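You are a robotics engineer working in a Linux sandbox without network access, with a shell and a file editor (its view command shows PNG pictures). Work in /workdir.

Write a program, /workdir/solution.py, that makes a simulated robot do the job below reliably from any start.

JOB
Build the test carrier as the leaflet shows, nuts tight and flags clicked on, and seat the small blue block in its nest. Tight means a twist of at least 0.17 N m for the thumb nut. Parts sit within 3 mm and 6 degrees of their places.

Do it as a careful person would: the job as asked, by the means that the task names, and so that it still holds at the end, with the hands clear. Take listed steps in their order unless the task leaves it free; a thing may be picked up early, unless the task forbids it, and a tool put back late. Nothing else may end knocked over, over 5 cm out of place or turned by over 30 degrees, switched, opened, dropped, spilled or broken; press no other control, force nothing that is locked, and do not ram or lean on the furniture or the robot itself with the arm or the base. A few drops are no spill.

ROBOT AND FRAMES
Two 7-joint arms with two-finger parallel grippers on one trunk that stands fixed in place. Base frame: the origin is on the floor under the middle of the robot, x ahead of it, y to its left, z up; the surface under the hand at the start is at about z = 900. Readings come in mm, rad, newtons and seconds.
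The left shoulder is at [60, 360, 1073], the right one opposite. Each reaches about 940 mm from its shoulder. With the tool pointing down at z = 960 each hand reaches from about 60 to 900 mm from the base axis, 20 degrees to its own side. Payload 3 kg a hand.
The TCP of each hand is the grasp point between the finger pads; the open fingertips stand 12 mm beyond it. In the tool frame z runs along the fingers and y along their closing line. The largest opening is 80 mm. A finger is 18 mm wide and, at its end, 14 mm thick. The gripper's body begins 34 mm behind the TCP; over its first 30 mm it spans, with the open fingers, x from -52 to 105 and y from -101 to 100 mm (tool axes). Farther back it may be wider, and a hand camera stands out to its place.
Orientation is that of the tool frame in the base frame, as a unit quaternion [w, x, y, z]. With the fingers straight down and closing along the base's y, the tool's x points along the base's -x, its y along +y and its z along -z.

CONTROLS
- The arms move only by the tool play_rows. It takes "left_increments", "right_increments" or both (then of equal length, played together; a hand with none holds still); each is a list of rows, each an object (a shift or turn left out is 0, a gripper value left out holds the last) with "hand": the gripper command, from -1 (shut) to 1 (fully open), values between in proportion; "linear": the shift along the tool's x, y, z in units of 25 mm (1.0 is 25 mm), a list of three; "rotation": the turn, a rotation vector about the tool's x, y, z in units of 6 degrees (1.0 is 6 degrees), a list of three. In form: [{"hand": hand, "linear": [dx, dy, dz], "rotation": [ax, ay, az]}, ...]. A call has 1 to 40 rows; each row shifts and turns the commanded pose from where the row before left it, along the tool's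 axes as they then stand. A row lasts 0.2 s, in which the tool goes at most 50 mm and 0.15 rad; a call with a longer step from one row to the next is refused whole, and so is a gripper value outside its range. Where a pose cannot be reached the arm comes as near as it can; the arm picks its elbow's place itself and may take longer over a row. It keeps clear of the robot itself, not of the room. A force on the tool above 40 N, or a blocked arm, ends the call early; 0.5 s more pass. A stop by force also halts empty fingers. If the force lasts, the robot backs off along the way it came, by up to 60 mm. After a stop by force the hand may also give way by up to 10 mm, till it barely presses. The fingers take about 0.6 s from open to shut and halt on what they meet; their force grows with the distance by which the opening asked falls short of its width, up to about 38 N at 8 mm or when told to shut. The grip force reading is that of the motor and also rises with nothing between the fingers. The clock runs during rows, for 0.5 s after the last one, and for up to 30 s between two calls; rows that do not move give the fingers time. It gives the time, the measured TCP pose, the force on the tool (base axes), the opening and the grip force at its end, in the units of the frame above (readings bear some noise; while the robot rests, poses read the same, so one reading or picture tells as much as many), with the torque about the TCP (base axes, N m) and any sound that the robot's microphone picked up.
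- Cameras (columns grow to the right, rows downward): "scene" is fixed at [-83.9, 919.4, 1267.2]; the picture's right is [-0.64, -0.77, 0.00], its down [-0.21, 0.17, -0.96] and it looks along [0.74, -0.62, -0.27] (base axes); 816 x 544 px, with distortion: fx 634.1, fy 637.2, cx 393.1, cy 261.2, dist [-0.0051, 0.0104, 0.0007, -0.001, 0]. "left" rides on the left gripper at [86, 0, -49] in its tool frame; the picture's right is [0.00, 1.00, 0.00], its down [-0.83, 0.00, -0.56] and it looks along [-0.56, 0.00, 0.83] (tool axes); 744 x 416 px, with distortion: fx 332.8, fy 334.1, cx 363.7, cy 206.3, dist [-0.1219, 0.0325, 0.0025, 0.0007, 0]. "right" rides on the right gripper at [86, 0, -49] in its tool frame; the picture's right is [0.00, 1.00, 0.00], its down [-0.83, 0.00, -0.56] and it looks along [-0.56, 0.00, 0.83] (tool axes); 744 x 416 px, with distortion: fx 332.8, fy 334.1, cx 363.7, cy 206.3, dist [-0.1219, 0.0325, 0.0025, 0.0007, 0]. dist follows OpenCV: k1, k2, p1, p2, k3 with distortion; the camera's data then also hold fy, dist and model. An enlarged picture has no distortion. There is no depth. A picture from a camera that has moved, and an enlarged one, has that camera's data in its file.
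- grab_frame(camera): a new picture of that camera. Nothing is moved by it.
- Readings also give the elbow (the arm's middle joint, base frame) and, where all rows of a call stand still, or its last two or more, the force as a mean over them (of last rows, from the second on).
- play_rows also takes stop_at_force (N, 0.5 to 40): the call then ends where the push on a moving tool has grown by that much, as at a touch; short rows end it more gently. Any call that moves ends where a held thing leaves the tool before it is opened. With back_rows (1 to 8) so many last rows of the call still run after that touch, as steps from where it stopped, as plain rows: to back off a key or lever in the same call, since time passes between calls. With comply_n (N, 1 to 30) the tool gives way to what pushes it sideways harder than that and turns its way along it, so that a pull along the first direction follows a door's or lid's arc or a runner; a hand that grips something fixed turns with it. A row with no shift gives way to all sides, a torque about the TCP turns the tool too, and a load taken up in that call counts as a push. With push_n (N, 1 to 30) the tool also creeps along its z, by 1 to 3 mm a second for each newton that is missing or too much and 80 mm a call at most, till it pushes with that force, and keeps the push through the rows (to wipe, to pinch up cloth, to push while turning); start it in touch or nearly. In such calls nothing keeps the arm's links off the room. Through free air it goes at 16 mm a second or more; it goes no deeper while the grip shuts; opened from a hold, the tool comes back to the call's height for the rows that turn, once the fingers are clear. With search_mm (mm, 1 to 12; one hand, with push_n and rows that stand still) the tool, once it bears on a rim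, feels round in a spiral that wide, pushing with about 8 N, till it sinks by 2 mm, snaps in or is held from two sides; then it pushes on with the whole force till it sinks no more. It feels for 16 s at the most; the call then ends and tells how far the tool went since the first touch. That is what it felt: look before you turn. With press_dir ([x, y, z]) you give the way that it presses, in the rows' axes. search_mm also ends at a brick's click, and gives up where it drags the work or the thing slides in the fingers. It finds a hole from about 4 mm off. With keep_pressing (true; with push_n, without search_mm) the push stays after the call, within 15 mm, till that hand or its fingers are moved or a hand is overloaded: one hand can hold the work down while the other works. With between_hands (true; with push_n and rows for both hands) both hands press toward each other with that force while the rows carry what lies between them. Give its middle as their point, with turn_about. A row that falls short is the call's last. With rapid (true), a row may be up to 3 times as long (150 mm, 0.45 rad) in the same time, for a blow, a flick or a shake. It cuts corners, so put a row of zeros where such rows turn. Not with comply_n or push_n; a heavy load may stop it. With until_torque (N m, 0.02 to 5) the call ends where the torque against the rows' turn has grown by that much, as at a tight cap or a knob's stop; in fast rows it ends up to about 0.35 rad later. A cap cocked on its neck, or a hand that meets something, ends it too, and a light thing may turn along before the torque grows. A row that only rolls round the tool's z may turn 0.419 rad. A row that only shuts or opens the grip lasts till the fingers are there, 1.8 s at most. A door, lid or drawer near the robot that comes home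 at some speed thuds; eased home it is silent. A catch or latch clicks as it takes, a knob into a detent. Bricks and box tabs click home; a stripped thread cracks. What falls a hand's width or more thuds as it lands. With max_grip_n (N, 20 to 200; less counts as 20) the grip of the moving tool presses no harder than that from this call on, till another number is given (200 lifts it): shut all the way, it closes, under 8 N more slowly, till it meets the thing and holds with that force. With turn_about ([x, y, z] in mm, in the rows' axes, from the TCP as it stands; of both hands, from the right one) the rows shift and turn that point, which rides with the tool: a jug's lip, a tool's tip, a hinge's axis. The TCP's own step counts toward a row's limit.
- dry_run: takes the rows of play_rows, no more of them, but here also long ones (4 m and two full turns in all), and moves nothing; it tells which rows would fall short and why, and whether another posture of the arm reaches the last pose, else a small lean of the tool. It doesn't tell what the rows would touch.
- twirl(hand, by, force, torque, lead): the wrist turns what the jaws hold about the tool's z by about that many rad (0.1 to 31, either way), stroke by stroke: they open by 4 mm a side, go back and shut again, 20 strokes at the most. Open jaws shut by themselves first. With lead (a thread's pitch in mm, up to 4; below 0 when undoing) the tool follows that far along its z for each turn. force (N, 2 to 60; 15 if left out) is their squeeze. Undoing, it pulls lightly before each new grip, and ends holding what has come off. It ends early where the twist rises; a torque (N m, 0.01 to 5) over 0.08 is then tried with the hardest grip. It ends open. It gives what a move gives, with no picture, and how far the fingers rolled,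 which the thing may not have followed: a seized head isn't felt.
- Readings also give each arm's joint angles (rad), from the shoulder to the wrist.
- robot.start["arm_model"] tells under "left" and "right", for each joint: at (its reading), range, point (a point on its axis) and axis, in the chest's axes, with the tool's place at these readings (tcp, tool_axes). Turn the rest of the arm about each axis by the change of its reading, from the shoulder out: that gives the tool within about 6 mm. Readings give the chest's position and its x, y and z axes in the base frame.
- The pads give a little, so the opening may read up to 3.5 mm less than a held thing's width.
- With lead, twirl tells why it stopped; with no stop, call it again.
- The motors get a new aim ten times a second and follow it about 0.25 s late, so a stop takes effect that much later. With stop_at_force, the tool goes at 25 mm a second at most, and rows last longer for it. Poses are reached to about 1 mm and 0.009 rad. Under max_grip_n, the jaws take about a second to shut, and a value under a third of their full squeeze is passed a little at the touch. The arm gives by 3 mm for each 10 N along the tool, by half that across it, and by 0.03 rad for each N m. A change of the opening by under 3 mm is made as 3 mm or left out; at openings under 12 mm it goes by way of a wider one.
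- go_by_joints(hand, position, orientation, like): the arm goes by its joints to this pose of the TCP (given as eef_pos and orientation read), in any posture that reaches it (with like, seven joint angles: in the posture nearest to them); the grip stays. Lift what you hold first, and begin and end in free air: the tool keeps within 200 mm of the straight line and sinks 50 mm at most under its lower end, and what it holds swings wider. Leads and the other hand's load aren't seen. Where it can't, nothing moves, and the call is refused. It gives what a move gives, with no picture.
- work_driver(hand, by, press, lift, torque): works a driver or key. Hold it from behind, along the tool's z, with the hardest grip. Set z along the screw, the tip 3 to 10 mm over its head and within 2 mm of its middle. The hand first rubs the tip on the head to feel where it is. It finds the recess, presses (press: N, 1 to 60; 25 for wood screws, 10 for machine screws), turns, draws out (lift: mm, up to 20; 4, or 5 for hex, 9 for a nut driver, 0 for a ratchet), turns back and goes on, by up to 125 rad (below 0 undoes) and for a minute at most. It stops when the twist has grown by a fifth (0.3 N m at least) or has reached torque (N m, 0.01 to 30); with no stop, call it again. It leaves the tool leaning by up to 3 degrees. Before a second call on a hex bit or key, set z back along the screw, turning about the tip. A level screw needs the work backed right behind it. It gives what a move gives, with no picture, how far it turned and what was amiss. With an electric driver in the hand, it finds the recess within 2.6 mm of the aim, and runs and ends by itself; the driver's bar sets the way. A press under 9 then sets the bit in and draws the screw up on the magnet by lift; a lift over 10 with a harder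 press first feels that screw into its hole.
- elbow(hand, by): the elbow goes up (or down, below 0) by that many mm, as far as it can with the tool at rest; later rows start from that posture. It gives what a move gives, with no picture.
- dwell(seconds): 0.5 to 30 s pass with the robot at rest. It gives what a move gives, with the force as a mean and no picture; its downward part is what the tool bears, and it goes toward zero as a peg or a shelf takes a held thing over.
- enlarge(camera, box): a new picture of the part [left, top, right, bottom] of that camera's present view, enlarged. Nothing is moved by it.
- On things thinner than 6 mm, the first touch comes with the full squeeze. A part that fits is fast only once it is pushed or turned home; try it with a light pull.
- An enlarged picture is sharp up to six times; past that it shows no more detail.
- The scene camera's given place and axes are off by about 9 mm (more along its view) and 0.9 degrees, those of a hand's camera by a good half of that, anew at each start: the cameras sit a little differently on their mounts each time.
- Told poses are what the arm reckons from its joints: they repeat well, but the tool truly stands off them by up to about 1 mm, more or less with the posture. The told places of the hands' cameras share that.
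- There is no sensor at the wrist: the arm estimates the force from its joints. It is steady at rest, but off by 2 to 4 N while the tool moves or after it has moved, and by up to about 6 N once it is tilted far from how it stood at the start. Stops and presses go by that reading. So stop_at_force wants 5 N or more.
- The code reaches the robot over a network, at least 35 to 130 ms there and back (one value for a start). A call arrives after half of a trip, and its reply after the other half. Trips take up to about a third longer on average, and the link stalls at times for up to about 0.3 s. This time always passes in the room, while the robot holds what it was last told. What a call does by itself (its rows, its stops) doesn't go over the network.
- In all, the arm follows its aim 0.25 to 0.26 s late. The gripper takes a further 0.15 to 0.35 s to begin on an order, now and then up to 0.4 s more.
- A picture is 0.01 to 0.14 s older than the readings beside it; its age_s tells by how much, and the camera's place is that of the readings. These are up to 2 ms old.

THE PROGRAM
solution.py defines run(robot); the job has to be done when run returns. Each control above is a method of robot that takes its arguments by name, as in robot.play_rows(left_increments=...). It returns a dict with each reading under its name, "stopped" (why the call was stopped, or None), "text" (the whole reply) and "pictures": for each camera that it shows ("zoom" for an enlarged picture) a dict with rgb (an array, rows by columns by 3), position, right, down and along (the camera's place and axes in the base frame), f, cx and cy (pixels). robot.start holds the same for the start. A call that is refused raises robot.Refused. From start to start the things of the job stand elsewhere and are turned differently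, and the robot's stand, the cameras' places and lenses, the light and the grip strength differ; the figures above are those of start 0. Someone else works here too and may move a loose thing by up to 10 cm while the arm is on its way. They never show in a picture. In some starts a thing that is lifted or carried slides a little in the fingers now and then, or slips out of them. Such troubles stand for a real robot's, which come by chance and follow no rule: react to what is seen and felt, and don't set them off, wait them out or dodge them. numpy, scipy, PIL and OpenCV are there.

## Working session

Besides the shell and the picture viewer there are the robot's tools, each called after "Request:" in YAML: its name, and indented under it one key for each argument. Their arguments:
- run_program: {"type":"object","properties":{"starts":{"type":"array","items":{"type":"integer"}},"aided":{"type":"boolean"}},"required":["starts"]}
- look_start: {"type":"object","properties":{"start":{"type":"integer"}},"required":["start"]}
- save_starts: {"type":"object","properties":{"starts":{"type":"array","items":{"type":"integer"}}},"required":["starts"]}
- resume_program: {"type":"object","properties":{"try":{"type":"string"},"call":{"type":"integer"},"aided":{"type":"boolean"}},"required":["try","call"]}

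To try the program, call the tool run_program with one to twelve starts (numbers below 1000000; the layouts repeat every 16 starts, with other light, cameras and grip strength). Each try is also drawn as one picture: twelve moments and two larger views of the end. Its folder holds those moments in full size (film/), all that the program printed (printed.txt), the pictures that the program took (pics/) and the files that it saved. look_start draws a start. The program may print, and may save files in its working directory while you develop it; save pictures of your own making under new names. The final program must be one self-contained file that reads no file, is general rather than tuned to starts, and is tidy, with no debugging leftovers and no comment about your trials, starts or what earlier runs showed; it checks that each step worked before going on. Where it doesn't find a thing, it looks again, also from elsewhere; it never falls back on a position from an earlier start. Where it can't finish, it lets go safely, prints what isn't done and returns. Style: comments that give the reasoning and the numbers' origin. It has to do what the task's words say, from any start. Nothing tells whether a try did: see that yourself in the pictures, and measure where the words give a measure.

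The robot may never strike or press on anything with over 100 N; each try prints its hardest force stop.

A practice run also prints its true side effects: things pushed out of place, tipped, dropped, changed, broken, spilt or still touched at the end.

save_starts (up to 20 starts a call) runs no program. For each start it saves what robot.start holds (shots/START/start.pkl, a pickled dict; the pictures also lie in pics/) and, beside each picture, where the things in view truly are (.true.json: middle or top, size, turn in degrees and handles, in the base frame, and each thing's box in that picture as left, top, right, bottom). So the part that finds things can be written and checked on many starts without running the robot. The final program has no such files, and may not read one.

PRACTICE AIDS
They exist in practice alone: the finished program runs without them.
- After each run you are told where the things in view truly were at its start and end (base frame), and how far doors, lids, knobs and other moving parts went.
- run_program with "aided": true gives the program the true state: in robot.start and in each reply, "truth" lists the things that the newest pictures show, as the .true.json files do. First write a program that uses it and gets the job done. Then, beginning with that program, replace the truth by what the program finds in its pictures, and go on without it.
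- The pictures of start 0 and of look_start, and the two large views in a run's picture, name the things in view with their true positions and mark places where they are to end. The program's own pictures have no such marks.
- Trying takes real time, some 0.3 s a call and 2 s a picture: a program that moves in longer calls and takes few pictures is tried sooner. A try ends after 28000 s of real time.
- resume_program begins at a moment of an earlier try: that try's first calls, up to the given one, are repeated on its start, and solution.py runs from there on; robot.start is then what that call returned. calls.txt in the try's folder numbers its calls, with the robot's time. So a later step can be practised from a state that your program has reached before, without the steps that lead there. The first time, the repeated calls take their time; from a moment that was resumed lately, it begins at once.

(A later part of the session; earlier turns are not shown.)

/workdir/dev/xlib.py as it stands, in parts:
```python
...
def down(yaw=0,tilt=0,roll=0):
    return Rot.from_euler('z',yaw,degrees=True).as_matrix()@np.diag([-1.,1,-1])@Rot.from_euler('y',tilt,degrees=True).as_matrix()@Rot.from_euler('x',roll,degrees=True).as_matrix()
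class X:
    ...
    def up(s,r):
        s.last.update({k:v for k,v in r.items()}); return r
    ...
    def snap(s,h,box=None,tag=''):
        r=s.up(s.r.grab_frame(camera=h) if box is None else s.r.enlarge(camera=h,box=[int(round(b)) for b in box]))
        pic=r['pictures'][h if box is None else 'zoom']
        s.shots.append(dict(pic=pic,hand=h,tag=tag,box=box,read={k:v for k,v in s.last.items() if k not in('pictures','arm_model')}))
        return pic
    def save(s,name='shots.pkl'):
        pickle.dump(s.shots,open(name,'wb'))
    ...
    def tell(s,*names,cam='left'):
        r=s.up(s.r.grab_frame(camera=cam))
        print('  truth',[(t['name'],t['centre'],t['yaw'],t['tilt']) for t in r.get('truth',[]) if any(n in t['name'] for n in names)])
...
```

```bash
mkdir -p /workdir/src; cd /workdir; cat > src/10_base.py <<'E'
"""Builds the leaflet's test carrier on the belt jig and seats the blue block in its nest.

Every thing on the counter is known by its shape alone. The hand cameras survey the counter,
and the shapes are found and fitted in their pictures. For each part the program then plans a
grasp that keeps the hand clear, looks again from close by, lifts the part, measures how it sits
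in the fingers and where it has to go, lowers it by feel and checks the result in a new picture.

Lengths are in mm and angles in degrees, unless noted. A pose is a 4 x 4 matrix.
"""
import itertools

import cv2
import numpy as np
from scipy.ndimage import gaussian_filter1d, maximum_filter
from scipy.spatial.transform import Rotation

COUNTER = 900.0   # height of the work surface


class Trouble(Exception):
    """A step has not worked; the text says what was seen or felt."""


# ------------------------------------------------------------------------------------ geometry

def shift(x=0.0, y=0.0, z=0.0):
    pose = np.eye(4)
    pose[:3, 3] = x, y, z
    return pose


def turn(axis, angle):
    i, j = {'x': (1, 2), 'y': (2, 0), 'z': (0, 1)}[axis]
    pose = np.eye(4)
    pose[i, i] = pose[j, j] = np.cos(np.radians(angle))
    pose[j, i] = np.sin(np.radians(angle))
    pose[i, j] = -pose[j, i]
    return pose


def twist(step):
    """The pose of a small shift (first three entries) and rotation vector (last three, rad)."""
    pose = shift(*step[:3])
    pose[:3, :3] = Rotation.from_rotvec(step[3:]).as_matrix()
    return pose


def inverse(pose):
    back = np.eye(4)
    back[:3, :3] = pose[:3, :3].T
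    back[:3, 3] = -pose[:3, 3] @ pose[:3, :3]
    return back


def apply(pose, points):
    return np.asarray(points, float) @ pose[:3, :3].T + pose[:3, 3]


def unit(vectors):
    return vectors / np.maximum(np.linalg.norm(vectors, axis=-1, keepdims=True), 1e-9)


def heading(vector):
    return np.degrees(np.arctan2(vector[1], vector[0]))


def wrap(angle, period=360):
    return (angle + period / 2) % period - period / 2


def apart(a, b):
    """Distance between two poses as seen from above."""
    return np.linalg.norm(a[:2, 3] - b[:2, 3])


class Solid:
    """A box or a cylinder (about its z), given by the pose of its middle and its half sizes."""

    def __init__(self, pose, half, is_round=False):
        self.pose, self.half, self.is_round = pose, np.array(half, float), is_round
        self.back = inverse(pose)

    def distance(self, points):
        """Distance of each point from the surface, negative inside."""
        local = np.abs(apply(self.back, points))
        if self.is_round:
            local = np.stack([np.hypot(local[:, 0], local[:, 1]), local[:, 2]], 1) - self.half[1:]
        else:
            local = local - self.half
        return np.linalg.norm(np.maximum(local, 0), axis=1) + np.minimum(local.max(1), 0)

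    def hides(self, points, eye, grow):
        """Which points the solid, grown by so much all round, hides from the eye."""
        start, half = apply(self.back, points), self.half + grow
        ray = apply(self.back, eye) - start + 1e-9
        low, high = (-half - start) / ray, (half - start) / ray
        enter, leave = np.minimum(low, high).max(1), np.maximum(low, high).min(1)
        if self.is_round:
            square = (ray[:, :2] ** 2).sum(1)
            middle = -(ray[:, :2] * start[:, :2]).sum(1) / square
            chord = middle ** 2 - ((start[:, :2] ** 2).sum(1) - half[0] ** 2) / square
            chord = np.sqrt(np.maximum(chord, 0))
            enter, leave = np.maximum(enter, middle - chord), np.minimum(leave, middle + chord)
        return np.maximum(enter, 0) < np.minimum(leave, 1)

    def surface(self, step):
        """Points all over the surface, about a step apart."""
        ticks = [np.linspace(-h, h, int(np.ceil(2 * h / step)) + 1) for h in self.half]
        grid = np.stack(np.meshgrid(*ticks), -1).reshape(-1, 3)
        grid = grid[(np.abs(grid) >= self.half - 1e-6).any(1)]
        if self.is_round:
            grid[:, :2] = unit(grid[:, :2]) * np.abs(grid[:, :2]).max(1, keepdims=True)
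        return apply(self.pose, grid)


def box(x, y, z, frame=np.eye(4)):
    """A box between the given pairs of limits."""
    limits = np.array([x, y, z], float)
    return Solid(frame @ shift(*limits.mean(1)), np.ptp(limits, axis=1) / 2)


def cylinder(radius, z, x=0.0, y=0.0):
    return Solid(shift(x, y, np.mean(z)), (radius, radius, np.ptp(z) / 2), True)


E
cat > src/20_shapes.py <<'E'
# -------------------------------------------------------------------------------------- shapes
# Sizes were measured in close-up pictures of the parts. A shape's origin is the middle of its
# underside. An edge is a table with a row for each point: place, direction and kind.

STEP, DARK_LINE, FAR_SIDE = range(3)   # FAR_SIDE: a rounded rim, sharp only against what is behind


def line(start, end, count, kind=STEP):
    start, end = np.array(start, float), np.array(end, float)
    along = (np.arange(count)[:, None] + 0.5) / count
    return np.c_[start + along * (end - start), np.tile(unit(end - start), (count, 1)),
                 np.full(count, kind)]


def circle(radius, z, count, x=0.0, y=0.0, kind=STEP):
    angle = 2 * np.pi * (np.arange(count) + 0.5) / count
    cos, sin, one = np.cos(angle), np.sin(angle), np.ones(count)
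    return np.c_[x + radius * cos, y + radius * sin, z * one, -sin, cos, 0 * one, kind * one]


def rectangle(half_x, half_y, z, step):
    corners = [(half_x, half_y, z), (-half_x, half_y, z), (-half_x, -half_y, z), (half_x, -half_y, z)]
    return np.vstack([line(a, b, max(3, round(np.linalg.norm(np.subtract(a, b)) / step)))
                      for a, b in zip(corners, corners[1:] + corners[:1])])


class Shape:
    """solids: what takes up room and hides things. edges: what shows in a picture.
    columns: upright cylinders (radius, z, x, y), whose outline depends on the eye.
    period: the turn about z that brings the shape back onto itself, 0 for a round one."""

    def __init__(self, name, solids, edges, columns=(), period=0, paint=None, clear=False):
        self.name, self.solids, self.edges = name, solids, np.vstack(edges)
        self.columns, self.period, self.paint, self.clear = columns, period, paint, clear
        self.points = np.vstack([s.surface(max(3.0, s.half.max() / 14)) for s in solids])
        self.radius = np.linalg.norm(self.points[:, :2], axis=1).max()
        self.height = self.points[:, 2].max()

    def hides(self, points, eye, grow):
        hidden = np.zeros(len(points), bool)
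        for solid in () if self.clear else self.solids:
            hidden |= solid.hides(points, eye, grow)
        return hidden

    def seen_from(self, eye):
        """The edge points that an eye at this place (in the shape's frame) can see."""
        edges = [self.edges]
        for radius, z, x, y in self.columns:
            towards = eye[:2] - (x, y)
            spread = np.arccos(min(1.0, radius / np.linalg.norm(towards)))
            for angle in np.arctan2(towards[1], towards[0]) + np.array([spread, -spread]):
                foot = x + radius * np.cos(angle), y + radius * np.sin(angle)
                edges.append(line((*foot, z[0]), (*foot, z[1]), 7))
        edges = np.vstack(edges)
        facing = ((eye - edges[:, :3])[:, :2] * np.c_[edges[:, 4], -edges[:, 3]]).sum(1) > 0
        edges = edges[~(facing & (edges[:, 6] == FAR_SIDE))]
        # Edge points lie in the middle of their chamfers, a little inside the solids.
        ray = unit(eye - edges[:, :3])
        return edges[~self.hides(edges[:, :3] + 1.5 * ray, eye, -0.5)]


SIDES = (1, -1)
STUD = 40.0        # the jig's studs and the puck's holes and pins lie this far off the middle
BELT = 23.3        # top of the jig's belt over the counter
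STUD_TOP = 71.0
REST = 13.0        # bracket and washers wait on rests of this height

JIG = Shape(
    'jig',
    [box((-75, 75), (-50, 50), (0, BELT))] + [cylinder(3, (BELT, STUD_TOP), s * STUD) for s in SIDES],
    # The belt is a tan field of 13 slats between two side strips, with dark gaps.
    [line((x, -20, BELT), (x, 20, BELT), 5, DARK_LINE) for x in (np.arange(12) - 5.5) * 136 / 13]
    + [line((-62, s * 24.68, BELT), (62, s * 24.68, BELT), 14, DARK_LINE) for s in SIDES]
    + [rectangle(67.5, 34.36, BELT, 6)],
    period=180)

REST_BAR = Shape('bracket rest', [box((-50, 50), (-10, 10), (0, REST))], [rectangle(50, 10, REST, 6)],
                 period=180)

RAIL = Shape('washer rail', [box((-42.5, 42.5), (-8, 8), (0, 4)), box((-42.5, 42.5), (-3.5, 3.5), (4, REST))],
             [rectangle(42.5, 8, 3, 4)], period=180, paint='black')

BRACKET = Shape(
    'bracket', [box((-54, 54), (-14, 14), (0, 5))],
    [rectangle(53.8, 13.8, 4.8, 4)] + [circle(3.6, 5, 12, s * STUD) for s in SIDES], period=180)

SPACER = Shape(
    'spacer', [cylinder(9, (0, 16))],
    [circle(8.7, 15.7, 28), circle(8.7, 0.3, 28), circle(3.9, 15.7, 12)], [(9, (1, 15), 0, 0)],
    paint='black')

PUCK = Shape(
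    'puck',
    [cylinder(50, (0, 8))] + [cylinder(3, (8, 20), 0, s * STUD) for s in SIDES]
    + [box((-27.3, 27.3), (24, 27.3), (8, 24), turn('z', a)) for a in (0, 90, 180, 270)],
    [circle(49.8, 7.8, 56), rectangle(27.3, 27.3, 24, 4), rectangle(24.8, 24.8, 24, 4)]
    + [circle(3.6, 8, 12, s * STUD) for s in SIDES],
    [(3, (9, 19), 0, s * STUD) for s in SIDES], period=180)

WASHER = Shape('washer', [cylinder(9, (0, 3))], [circle(8.8, 2.8, 32), circle(3.7, 2.8, 16)])

NUT = Shape(
    'thumb nut', [cylinder(7.5, (0, 14)), cylinder(12.3, (14, 27))],
    [circle(12, 26.8, 36), circle(12, 14.3, 36), circle(7.2, 0.3, 20), circle(3.8, 26.8, 12)],
    [(12.3, (15, 26), 0, 0), (7.5, (1, 13), 0, 0)], paint='brass')

FLAG = Shape(
    'flag', [cylinder(7.5, (0, 24.4)), cylinder(6.6, (24.4, 25.6))],
    [circle(6.7, 25.2, 28, kind=FAR_SIDE), circle(7.3, 0.2, 28)], [(7.5, (1, 23), 0, 0)], paint='orange')

BLOCK = Shape(
    'block', [box((-22.5, 22.5), (-22.5, 22.5), (0, 45))],
    [rectangle(22.2, 22.2, 44.7, 4), rectangle(22.2, 22.2, 0.3, 6)]
    + [line((x, y, 2), (x, y, 43), 6) for x in (-22.2, 22.2) for y in (-22.2, 22.2)],
    period=90, paint='blue')

# The bar's things that stand higher than the hand's body does when it grasps a part.
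CUP = Shape('cup', [cylinder(41.5, (0, 76))], [circle(40.5, 75, 60)], clear=True)
MEASURE = Shape('spirit measure', [cylinder(22, (0, 88))], [circle(21.5, 88, 40)])


def fingers(opening):
    """The fingers in the tool frame: a pad 18 wide and 14 thick, on a shank that flares outward."""
    solids, edges = [], []
    for s in SIDES:
        face = s * opening / 2
        solids += [box((-9, 9), (face, face + s * 14), (-5, 12)),
                   box((-10.5, 10.5), (face + s * 8, face + s * 21), (-15, -5)),
                   box((-10.5, 10.5), (face + s * 12, face + s * 27), (-34, -15))]
        edges += [line((8.1, face + s * 1.5, 11.4), (8.1, face + s * 8, 11.4), 10),   # the tip's rounded end
                  line((-9, face + s * 1, -5), (-9, face + s * 7, -5), 10),           # the pad's far corner
                  line((9, face + s * 8.5, -4), (9, face + s * 8.5, 9), 14)]          # black pad on grey shank
    return Shape('fingers', solids, edges)


class Thing:
    """A shape at a place: in the base frame, or in the frame of the thing that it sits on."""

    def __init__(self, shape, pose, on=None):
        self.shape, self.local, self.on = shape, pose, on

    @property
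    def pose(self):
        return self.local if self.on is None else self.on.pose @ self.local

    def put(self, pose, on=None):
        self.local, self.on = pose if on is None else inverse(on.pose) @ pose, on


E
cat > src/30_vision.py <<'E'
# -------------------------------------------------------------------------------------- seeing

def nominal_mount():
    """A hand camera's pose in the tool frame as the robot's description gives it."""
    mount = shift(86, 0, -49)
    mount[:3, :3] = unit(np.array([[0, 1, 0], [-0.83, 0, -0.56], [-0.56, 0, 0.83]])).T
    return mount


class View:
    """An undistorted picture from a hand camera, with the tool's pose when it was taken."""

    def __init__(self, picture, tool, camera, opening):
        self.tool, self.camera = tool, camera
        self.fingers = Thing(fingers(opening), tool)
        self.lens = np.array([[picture['f'], 0, picture['cx']], [0, picture['f'], picture['cy']], [0, 0, 1]])
        # Logarithms turn the light's strength and colour into offsets, which leave edges alone.
        smooth = cv2.GaussianBlur(picture['rgb'].astype(np.float32), (0, 0), 0.8)
        self.image = np.log(smooth + 12)

    @property
    def pose(self):
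        return self.tool @ self.camera.local

    def project(self, points):
        """Pixels and depths of points of the base frame."""
        local = apply(inverse(self.pose), points) @ self.lens.T
        return local[:, :2] / np.maximum(local[:, 2:], 1e-3), local[:, 2]

    def rays(self, pixels):
        return np.c_[pixels, np.ones(len(pixels))] @ np.linalg.inv(self.lens).T @ self.pose[:3, :3].T

    def hidden(self, points, things, grow):
        hidden = np.zeros(len(points), bool)
        for thing in things:
            back = inverse(thing.pose)
            hidden |= thing.shape.hides(apply(back, points), apply(back, self.pose[:3, 3]), grow)
        return hidden

    def visible_edges(self, thing, others):
        """Places, directions and kinds of those edge points of a thing that this picture shows."""
        pose = thing.pose
        edges = thing.shape.seen_from(apply(inverse(pose), self.pose[:3, 3]))
        points, along = apply(pose, edges[:, :3]), edges[:, 3:6] @ pose[:3, :3].T
        pixels, depth = self.project(points)
        shown = (depth > 20) & (pixels > 4).all(1) & (pixels < np.array(self.image.shape[1::-1]) - 5).all(1)
        shown &= np.linalg.norm(np.cross(unit(points - self.pose[:3, 3]), along), axis=1) > 0.25
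        lifted = points + 2 * unit(self.pose[:3, 3] - points)   # clear of what the thing stands on
        shown &= ~self.hidden(lifted, [t for t in (self.fingers, *others) if t is not thing], 0.7)
        return points[shown], along[shown], edges[shown, 6]

    def sample(self, pixels):
        pixels = pixels.astype(np.float32)
        return cv2.remap(self.image, pixels[..., 0], pixels[..., 1], cv2.INTER_LINEAR,
                         borderMode=cv2.BORDER_REPLICATE)

    def trace(self, points, along, kinds, reach):
        """Looks across each expected edge point, up to reach mm either way, for the real edge.
        Gives the normal of the plane through the eye and that edge, the size of a pixel there,
        and whether there is an edge at all."""
        pixels, depth = self.project(points)
        ahead = unit(self.project(points + 0.1 * along)[0] - pixels)
        across = np.c_[ahead[:, 1], -ahead[:, 0]]
        size = depth / self.lens[0, 0]
        span = max(2.5, reach / np.median(size))
        offsets = np.arange(-int(span) - 4, int(span) + 4.1, 0.5)
        spots = pixels[:, None] + across[:, None] * offsets[:, None]
        profile = np.mean([self.sample(spots + k * ahead[:, None]) for k in range(-2, 3)], 0)
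        step = np.linalg.norm(np.gradient(profile, 0.5, axis=1), axis=2) / np.sqrt(3)
        width = max(1.5, 0.8 / np.median(size))
        ridge = gaussian_filter1d(profile.mean(2), width, axis=1, order=2) * 2 * width
        response = np.where((kinds == DARK_LINE)[:, None], ridge, step)
        peaks = (response == maximum_filter(response, (1, 3))) & (np.abs(offsets) <= span)
        # The root lets a faint edge where it is expected win over a bold one farther off.
        best = (np.sqrt(np.maximum(response, 0)) * np.exp(-(offsets / span) ** 2) * peaks).argmax(1)
        best, rows = np.clip(best, 1, len(offsets) - 2), np.arange(len(points))
        before, peak, after = (response[rows, best + k] for k in (-1, 0, 1))
        found = offsets[best] + 0.25 * (before - after) / np.minimum(before - 2 * peak + after, -1e-9)
        is_edge = peaks[rows, best] & (peak > 0.012)   # about three times the pictures' grain
        return unit(np.cross(self.rays(pixels + found[:, None] * across), along)), size, is_edge


def fit(sightings, freedom, reaches, others=()):
    """Moves things and cameras till the things' edges lie on those in the pictures.

    sightings: pairs of a view and a thing in it. freedom: for each thing or camera that may move,
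    how far it may be off along and about its own x, y and z. reaches: how far edges are looked
    for, in one round after another. Gives the share of the edge points that match in the end,
    or None where too little is in sight to tell."""
    loose = list(freedom)
    spread = np.concatenate([np.r_[freedom[t][:3], np.radians(freedom[t][3:])] for t in loose]) + 1e-6
    moved = np.zeros(len(spread))
    for reach in (*reaches, reaches[-1]):
        misses, slopes, sizes, expected = [], [], [], 0
        for view, thing in sightings:
            points, along, kinds = view.visible_edges(thing, others)
            if len(points) < 6:
                continue
            expected += len(points)
            normals, size, is_edge = view.trace(points, along, kinds, reach)
            points, normals = points[is_edge], normals[is_edge]
            slope = np.zeros((len(points), len(loose), 6))
            for mover, pose, sign in ((thing, thing.pose, 1), (view.camera, view.pose, -1)):
                if mover in freedom:
                    own = normals @ pose[:3, :3]
                    slope[:, loose.index(mover)] = sign * np.c_[own, np.cross(apply(inverse(pose), points), own)]
            misses.append(((points - view.pose[:3, 3]) * normals).sum(1))
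            slopes.append(slope.reshape(len(points), len(spread)))
            sizes.append(size[is_edge])
        if expected < 12:
            return None
        miss, slope = np.concatenate(misses), np.vstack(slopes)
        noise = np.hypot(0.15, 0.35 * np.concatenate(sizes))   # the shape's own error and the picture's
        step = np.zeros(len(spread))
        for tolerance in (reach, reach / 2, reach / 4, reach / 8):
            weight = 1 / (1 + ((miss + slope @ step) / np.maximum(1.5 * noise, tolerance)) ** 2) ** 2
            weight /= 4 * noise ** 2   # neighbouring points err alike: about four count as one
            step = -np.linalg.solve((slope.T * weight) @ slope + np.diag(spread ** -2),
                                    (slope.T * weight) @ miss + moved / spread ** 2)
        moved += step
        for mover, change in zip(loose, step.reshape(-1, 6)):
            mover.local = mover.local @ twist(change)
    return np.sum(np.abs(miss + slope @ step) < 2.5 * noise) / expected


E
cat > dev/e8.py <<'E'
def run(robot):
    x=X(robot)
    cmd={h:x.pose(h) for h in ('left','right')}
    def both(T,hand=None):
        rows={}
        n=max(len(x.rows(h,*T[h],step=45,frm=cmd[h])) for h in T)
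        for h in T:
            p0,R0=cmd[h]; p,R=np.array(T[h][0],float),T[h][1]
            w=Rot.from_matrix(R0.T@R).as_rotvec()
            rows[h+'_increments']=[{'linear':list((R0@Rot.from_rotvec(w*i/n).as_matrix()).T@(p-p0)/n/25),'rotation':list(np.degrees(w)/n/6)} for i in range(n)]+[{},{}]
            cmd[h]=(p,R)
        r=x.up(robot.play_rows(**rows))
        print(r['clock'],r['stopped'],[np.round(x.pose(h)[0]-cmd[h][0],1) for h in T])
    both({h:([*cmd[h][0][:2],max(1240,cmd[h][0][2])],cmd[h][1]) for h in cmd})
    for px,pz,tilt,yl,yr in ((450,1240,12,270,-90),(450,1240,12,110,-250),(620,1220,6,110,-250),(620,1220,6,270,-90)):
        both({'left':([px,yl,pz],down(0,tilt)),'right':([px,yr,pz],down(0,tilt))})
        for h in cmd: x.snap(h,[0,0,744,416],tag='survey')
    for h in cmd: x.snap(h,[130,280,614,416],'fingers')
    for s in x.shots: s['read'].pop('truth',None)
    x.save()
E
cat dev/xlib.py dev/e8.py > solution.py
```

```text
(no output)
```

Request:
run_program:
  starts: [1,2,3,4]

```text
start 1: the program ran to its end; ended at 9 s after 15 calls; force stops 0; side effects: none; picture: runs/011_start1/film.png
truly, at the start (base frame, mm): belt jig middle [638.0, 48.0, 935.0], turned 90.0 degrees; belt bracket middle [599.0, 179.0, 915.0], turned 2.0 degrees; carrier puck middle [648.0, -107.0, 912.0], turned -4.0 degrees; spacer middle [517.0, -118.0, 908.0], turned 74.0 degrees; washer middle [532.0, 105.0, 914.0], turned -101.0 degrees; spacer middle [789.0, 6.0, 908.0], turned 33.0 degrees; washer middle [521.0, 53.0, 914.0], turned -101.0 degrees; small block middle [892.0, 7.0, 922.0], turned -83.0 degrees; thumb nut middle [707.0, -245.0, 913.0], turned 165.0 degrees; sensor flag middle [774.0, -112.0, 913.0], turned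 -152.0 degrees; thumb nut middle [660.0, -192.0, 913.0], turned 104.0 degrees; sensor flag middle [541.0, -63.0, 913.0], turned 161.0 degrees; carrier leaflet middle [611.0, 484.0, 1033.0], turned -85.0 degrees; parts rest middle [599.0, 179.0, 906.0], turned 2.0 degrees; parts rest middle [526.0, 79.0, 906.0], turned -11.0 degrees; plastic cup middle [800.0, 220.0, 938.0], turned -90.0 degrees
truly, at the end (base frame, mm): belt jig middle [638.0, 48.0, 935.0], turned 90.0 degrees; belt bracket middle [599.0, 179.0, 915.0], turned 2.0 degrees; carrier puck middle [648.0, -107.0, 912.0], turned -4.0 degrees; spacer middle [517.0, -118.0, 908.0], turned 74.0 degrees; washer middle [532.0, 105.0, 914.0], turned -101.0 degrees; spacer middle [789.0, 6.0, 908.0], turned 33.0 degrees; washer middle [521.0, 53.0, 914.0], turned -101.0 degrees; small block middle [892.0, 7.0, 922.0], turned -83.0 degrees; thumb nut middle [707.0, -245.0, 913.0], turned 165.0 degrees; sensor flag middle [774.0, -112.0, 913.0], turned -152.0 degrees; thumb nut middle [660.0, -192.0, 913.0], turned 104.0 degrees; sensor flag middle [541.0, -63.0, 913.0], turned 161.0 degrees; carrier leaflet middle [611.0, 484.0, 1033.0], turned -85.0 degrees; parts rest middle [599.0, 179.0, 906.0], turned 2.0 degrees; plastic cup middle [800.0, 220.0, 938.0], turned -90.0 degrees; spirit measure middle [810.0, 330.0, 944.0], turned -90.0 degrees
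1.2 None [array([-0.4,  0.1,  0.2]), array([-0.4,  0.5,  0.3])]
2.9 None [array([-0.3,  0.2,  0.3]), array([-0.2,  0.6, -0.3])]
4.8 None [array([-0.4, -0.1,  0.3]), array([-0.5,  0.1,  0.1])]
6.7 None [array([-0.5, -0.1,  0.2]), array([-0.3,  0.4,  0. ])]
8.5 None [array([-0.3,  0. ,  0.3]), array([ 0. , -0.1, -0.3])]

start 2: the program ran to its end; ended at 9 s after 15 calls; force stops 0; side effects: none; picture: runs/011_start2/film.png
truly, at the start (base frame, mm): belt jig middle [534.0, 51.0, 935.0], turned -101.0 degrees; belt bracket middle [519.0, 207.0, 915.0], turned -5.0 degrees; carrier puck middle [538.0, -134.0, 912.0], turned -106.0 degrees; spacer middle [692.0, -91.0, 908.0], turned -170.0 degrees; washer middle [413.0, 127.0, 914.0], turned -91.0 degrees; spacer middle [644.0, 109.0, 908.0], turned 165.0 degrees; washer middle [412.0, 73.0, 914.0], turned -91.0 degrees; small block middle [757.0, -160.0, 922.0], turned -89.0 degrees; thumb nut middle [660.0, -198.0, 913.0], turned -75.0 degrees; sensor flag middle [445.0, -56.0, 913.0], turned -154.0 degrees; thumb nut middle [470.0, -241.0, 913.0], turned 55.0 degrees; sensor flag middle [528.0, -257.0, 913.0], turned 106.0 degrees; parts rest middle [519.0, 207.0, 906.0], turned -5.0 degrees; parts rest middle [412.0, 100.0, 906.0], turned -1.0 degrees; plastic cup middle [700.0, 220.0, 938.0], turned -90.0 degrees; plastic cup middle [710.0, 100.0, 938.0], turned -90.0 degrees
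truly, at the end (base frame, mm): belt jig middle [534.0, 51.0, 935.0], turned -101.0 degrees; belt bracket middle [519.0, 207.0, 915.0], turned -5.0 degrees; carrier puck middle [538.0, -134.0, 912.0], turned -106.0 degrees; spacer middle [692.0, -91.0, 908.0], turned -170.0 degrees; washer middle [413.0, 127.0, 914.0], turned -91.0 degrees; spacer middle [644.0, 109.0, 908.0], turned 165.0 degrees; washer middle [412.0, 73.0, 914.0], turned -91.0 degrees; small block middle [757.0, -160.0, 922.0], turned -89.0 degrees; thumb nut middle [660.0, -198.0, 913.0], turned -75.0 degrees; sensor flag middle [445.0, -56.0, 913.0], turned -154.0 degrees; thumb nut middle [470.0, -241.0, 913.0], turned 55.0 degrees; sensor flag middle [528.0, -257.0, 913.0], turned 106.0 degrees; plastic cup middle [700.0, 220.0, 938.0], turned -90.0 degrees; spirit measure middle [710.0, 330.0, 944.0], turned -90.0 degrees; sugar syrup pump middle [922.0, 200.0, 1115.0], slid to -0.0 (shut 0.0, open 13.0); parts rest middle [519.0, 207.0, 906.0], turned -5.0 degrees
truly, parts that move: sugar syrup pump slides from 0 (shut) to 13 (open) mm: -0 at the start, -0 to -0 on the way, -0 at the end
1.4 None [array([-0.7,  0.1, -0.4]), array([-0.2, -0.2,  0.3])]
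3.6 None [array([-0.1,  0.2,  0.1]), array([ 0.4, -0.2, -0.3])]
5.4 None [array([-0.3, -0.2,  0.3]), array([-0.1, -0.5,  0.5])]
7.2 None [array([-0.5,  0.4, -0.6]), array([ 0. , -0.1,  0. ])]
9.1 None [array([-0.2,  0.5, -0.4]), array([-0.1,  0.4, -0.1])]

start 3: the program ran to its end; ended at 10 s after 15 calls; force stops 0; side effects: none; picture: runs/011_start3/film.png
truly, at the start (base frame, mm): belt jig middle [530.0, 10.0, 935.0], turned -90.0 degrees; belt bracket middle [519.0, 139.0, 915.0], turned 2.0 degrees; carrier puck middle [566.0, -139.0, 912.0], turned 91.0 degrees; spacer middle [793.0, -66.0, 908.0], turned 113.0 degrees; washer middle [430.0, 19.0, 914.0], turned -78.0 degrees; spacer middle [678.0, -47.0, 908.0], turned -81.0 degrees; washer middle [441.0, -34.0, 914.0], turned -78.0 degrees; small block middle [673.0, -216.0, 922.0], turned 24.0 degrees; thumb nut middle [433.0, -325.0, 913.0], turned 163.0 degrees; sensor flag middle [636.0, 52.0, 913.0], turned -97.0 degrees; thumb nut middle [614.0, -46.0, 913.0], turned 0.0 degrees; sensor flag middle [480.0, -137.0, 913.0], turned 157.0 degrees; carrier leaflet middle [534.0, 439.0, 1033.0], turned -86.0 degrees; parts rest middle [519.0, 139.0, 906.0], turned 2.0 degrees; plastic cup middle [700.0, 170.0, 938.0], turned -90.0 degrees; spirit measure middle [710.0, 280.0, 944.0], turned -90.0 degrees
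truly, at the end (base frame, mm): belt jig middle [530.0, 10.0, 935.0], turned -90.0 degrees; belt bracket middle [519.0, 139.0, 915.0], turned 2.0 degrees; carrier puck middle [566.0, -139.0, 912.0], turned 91.0 degrees; spacer middle [793.0, -66.0, 908.0], turned 113.0 degrees; washer middle [430.0, 19.0, 914.0], turned -78.0 degrees; spacer middle [678.0, -47.0, 908.0], turned -81.0 degrees; washer middle [441.0, -34.0, 914.0], turned -78.0 degrees; small block middle [673.0, -216.0, 922.0], turned 24.0 degrees; thumb nut middle [433.0, -325.0, 913.0], turned 163.0 degrees; sensor flag middle [636.0, 52.0, 913.0], turned -97.0 degrees; thumb nut middle [614.0, -46.0, 913.0], turned 0.0 degrees; sensor flag middle [480.0, -137.0, 913.0], turned 157.0 degrees; spirit measure middle [710.0, 280.0, 944.0], turned -90.0 degrees; carrier leaflet middle [534.0, 439.0, 1033.0], turned -86.0 degrees; plastic cup middle [700.0, 170.0, 938.0], turned -90.0 degrees; plastic cup middle [710.0, 50.0, 938.0], turned -90.0 degrees
truly, parts that move: sugar syrup pump slides from 0 (shut) to 13 (open) mm: -0 at the start, -0 to -0 on the way, -0 at the end
1.4 None [array([-0.3,  0.1,  0.3]), array([-0.5,  0.4,  0.2])]
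3.6 None [array([0. , 0.5, 0.1]), array([-0.1,  0.3, -0.3])]
5.6 None [array([ 0.2, -0.6,  0.3]), array([-0.5,  0.1,  0.1])]
7.6 None [array([ 0.2, -0.4,  0. ]), array([0.1, 0.4, 0.3])]
9.6 None [array([ 0.1, -0.4, -0.1]), array([-0.1,  0. ,  0.9])]

start 4: the program ran to its end; ended at 9 s after 15 calls; force stops 0; side effects: none; picture: runs/011_start4/film.png
truly, at the start (base frame, mm): belt jig middle [604.0, 191.0, 935.0], turned -88.0 degrees; belt bracket middle [603.0, 311.0, 915.0], turned 13.0 degrees; carrier puck middle [797.0, 40.0, 912.0], turned -103.0 degrees; spacer middle [683.0, -1.0, 908.0], turned -111.0 degrees; washer middle [464.0, 113.0, 914.0], turned -79.0 degrees; spacer middle [472.0, 301.0, 908.0], turned 93.0 degrees; washer middle [475.0, 60.0, 914.0], turned -79.0 degrees; small block middle [580.0, -12.0, 922.0], turned 111.0 degrees; thumb nut middle [479.0, -100.0, 913.0], turned 154.0 degrees; sensor flag middle [583.0, 65.0, 913.0], turned -95.0 degrees; thumb nut middle [704.0, -163.0, 913.0], turned -127.0 degrees; sensor flag middle [611.0, -166.0, 913.0], turned 159.0 degrees; parts rest middle [603.0, 311.0, 906.0], turned 13.0 degrees; parts rest middle [470.0, 86.0, 906.0], turned 11.0 degrees; carrier leaflet middle [590.0, 594.0, 1033.0], turned -85.0 degrees; plastic cup middle [750.0, 320.0, 938.0], turned -90.0 degrees
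truly, at the end (base frame, mm): belt jig middle [604.0, 191.0, 935.0], turned -88.0 degrees; belt bracket middle [603.0, 311.0, 915.0], turned 13.0 degrees; carrier puck middle [797.0, 40.0, 912.0], turned -103.0 degrees; spacer middle [683.0, -1.0, 908.0], turned -111.0 degrees; washer middle [464.0, 113.0, 914.0], turned -79.0 degrees; spacer middle [472.0, 301.0, 908.0], turned 93.0 degrees; washer middle [475.0, 60.0, 914.0], turned -79.0 degrees; small block middle [580.0, -12.0, 922.0], turned 111.0 degrees; thumb nut middle [479.0, -100.0, 913.0], turned 154.0 degrees; sensor flag middle [583.0, 65.0, 913.0], turned -95.0 degrees; thumb nut middle [704.0, -163.0, 913.0], turned -127.0 degrees; sensor flag middle [611.0, -166.0, 913.0], turned 159.0 degrees; plastic cup middle [750.0, 320.0, 938.0], turned -90.0 degrees; parts rest middle [603.0, 311.0, 906.0], turned 13.0 degrees; plastic cup middle [760.0, 200.0, 938.0], turned -90.0 degrees; spirit measure middle [760.0, 430.0, 944.0], turned -90.0 degrees
1.2 None [array([-0.1,  0.1, -0.4]), array([0. , 0.1, 0. ])]
2.5 None [array([-0.1,  0.1,  0.3]), array([0.4, 0.3, 0.2])]
4.5 None [array([-0.1, -0.1,  0.2]), array([ 0.2,  0. , -0.9])]
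6.4 None [array([-0.7,  0.3,  0. ]), array([ 0. ,  0.1, -0.8])]
8.3 None [array([-0.6, -0.1,  0.2]), array([ 0.3,  0.6, -0.6])]
```

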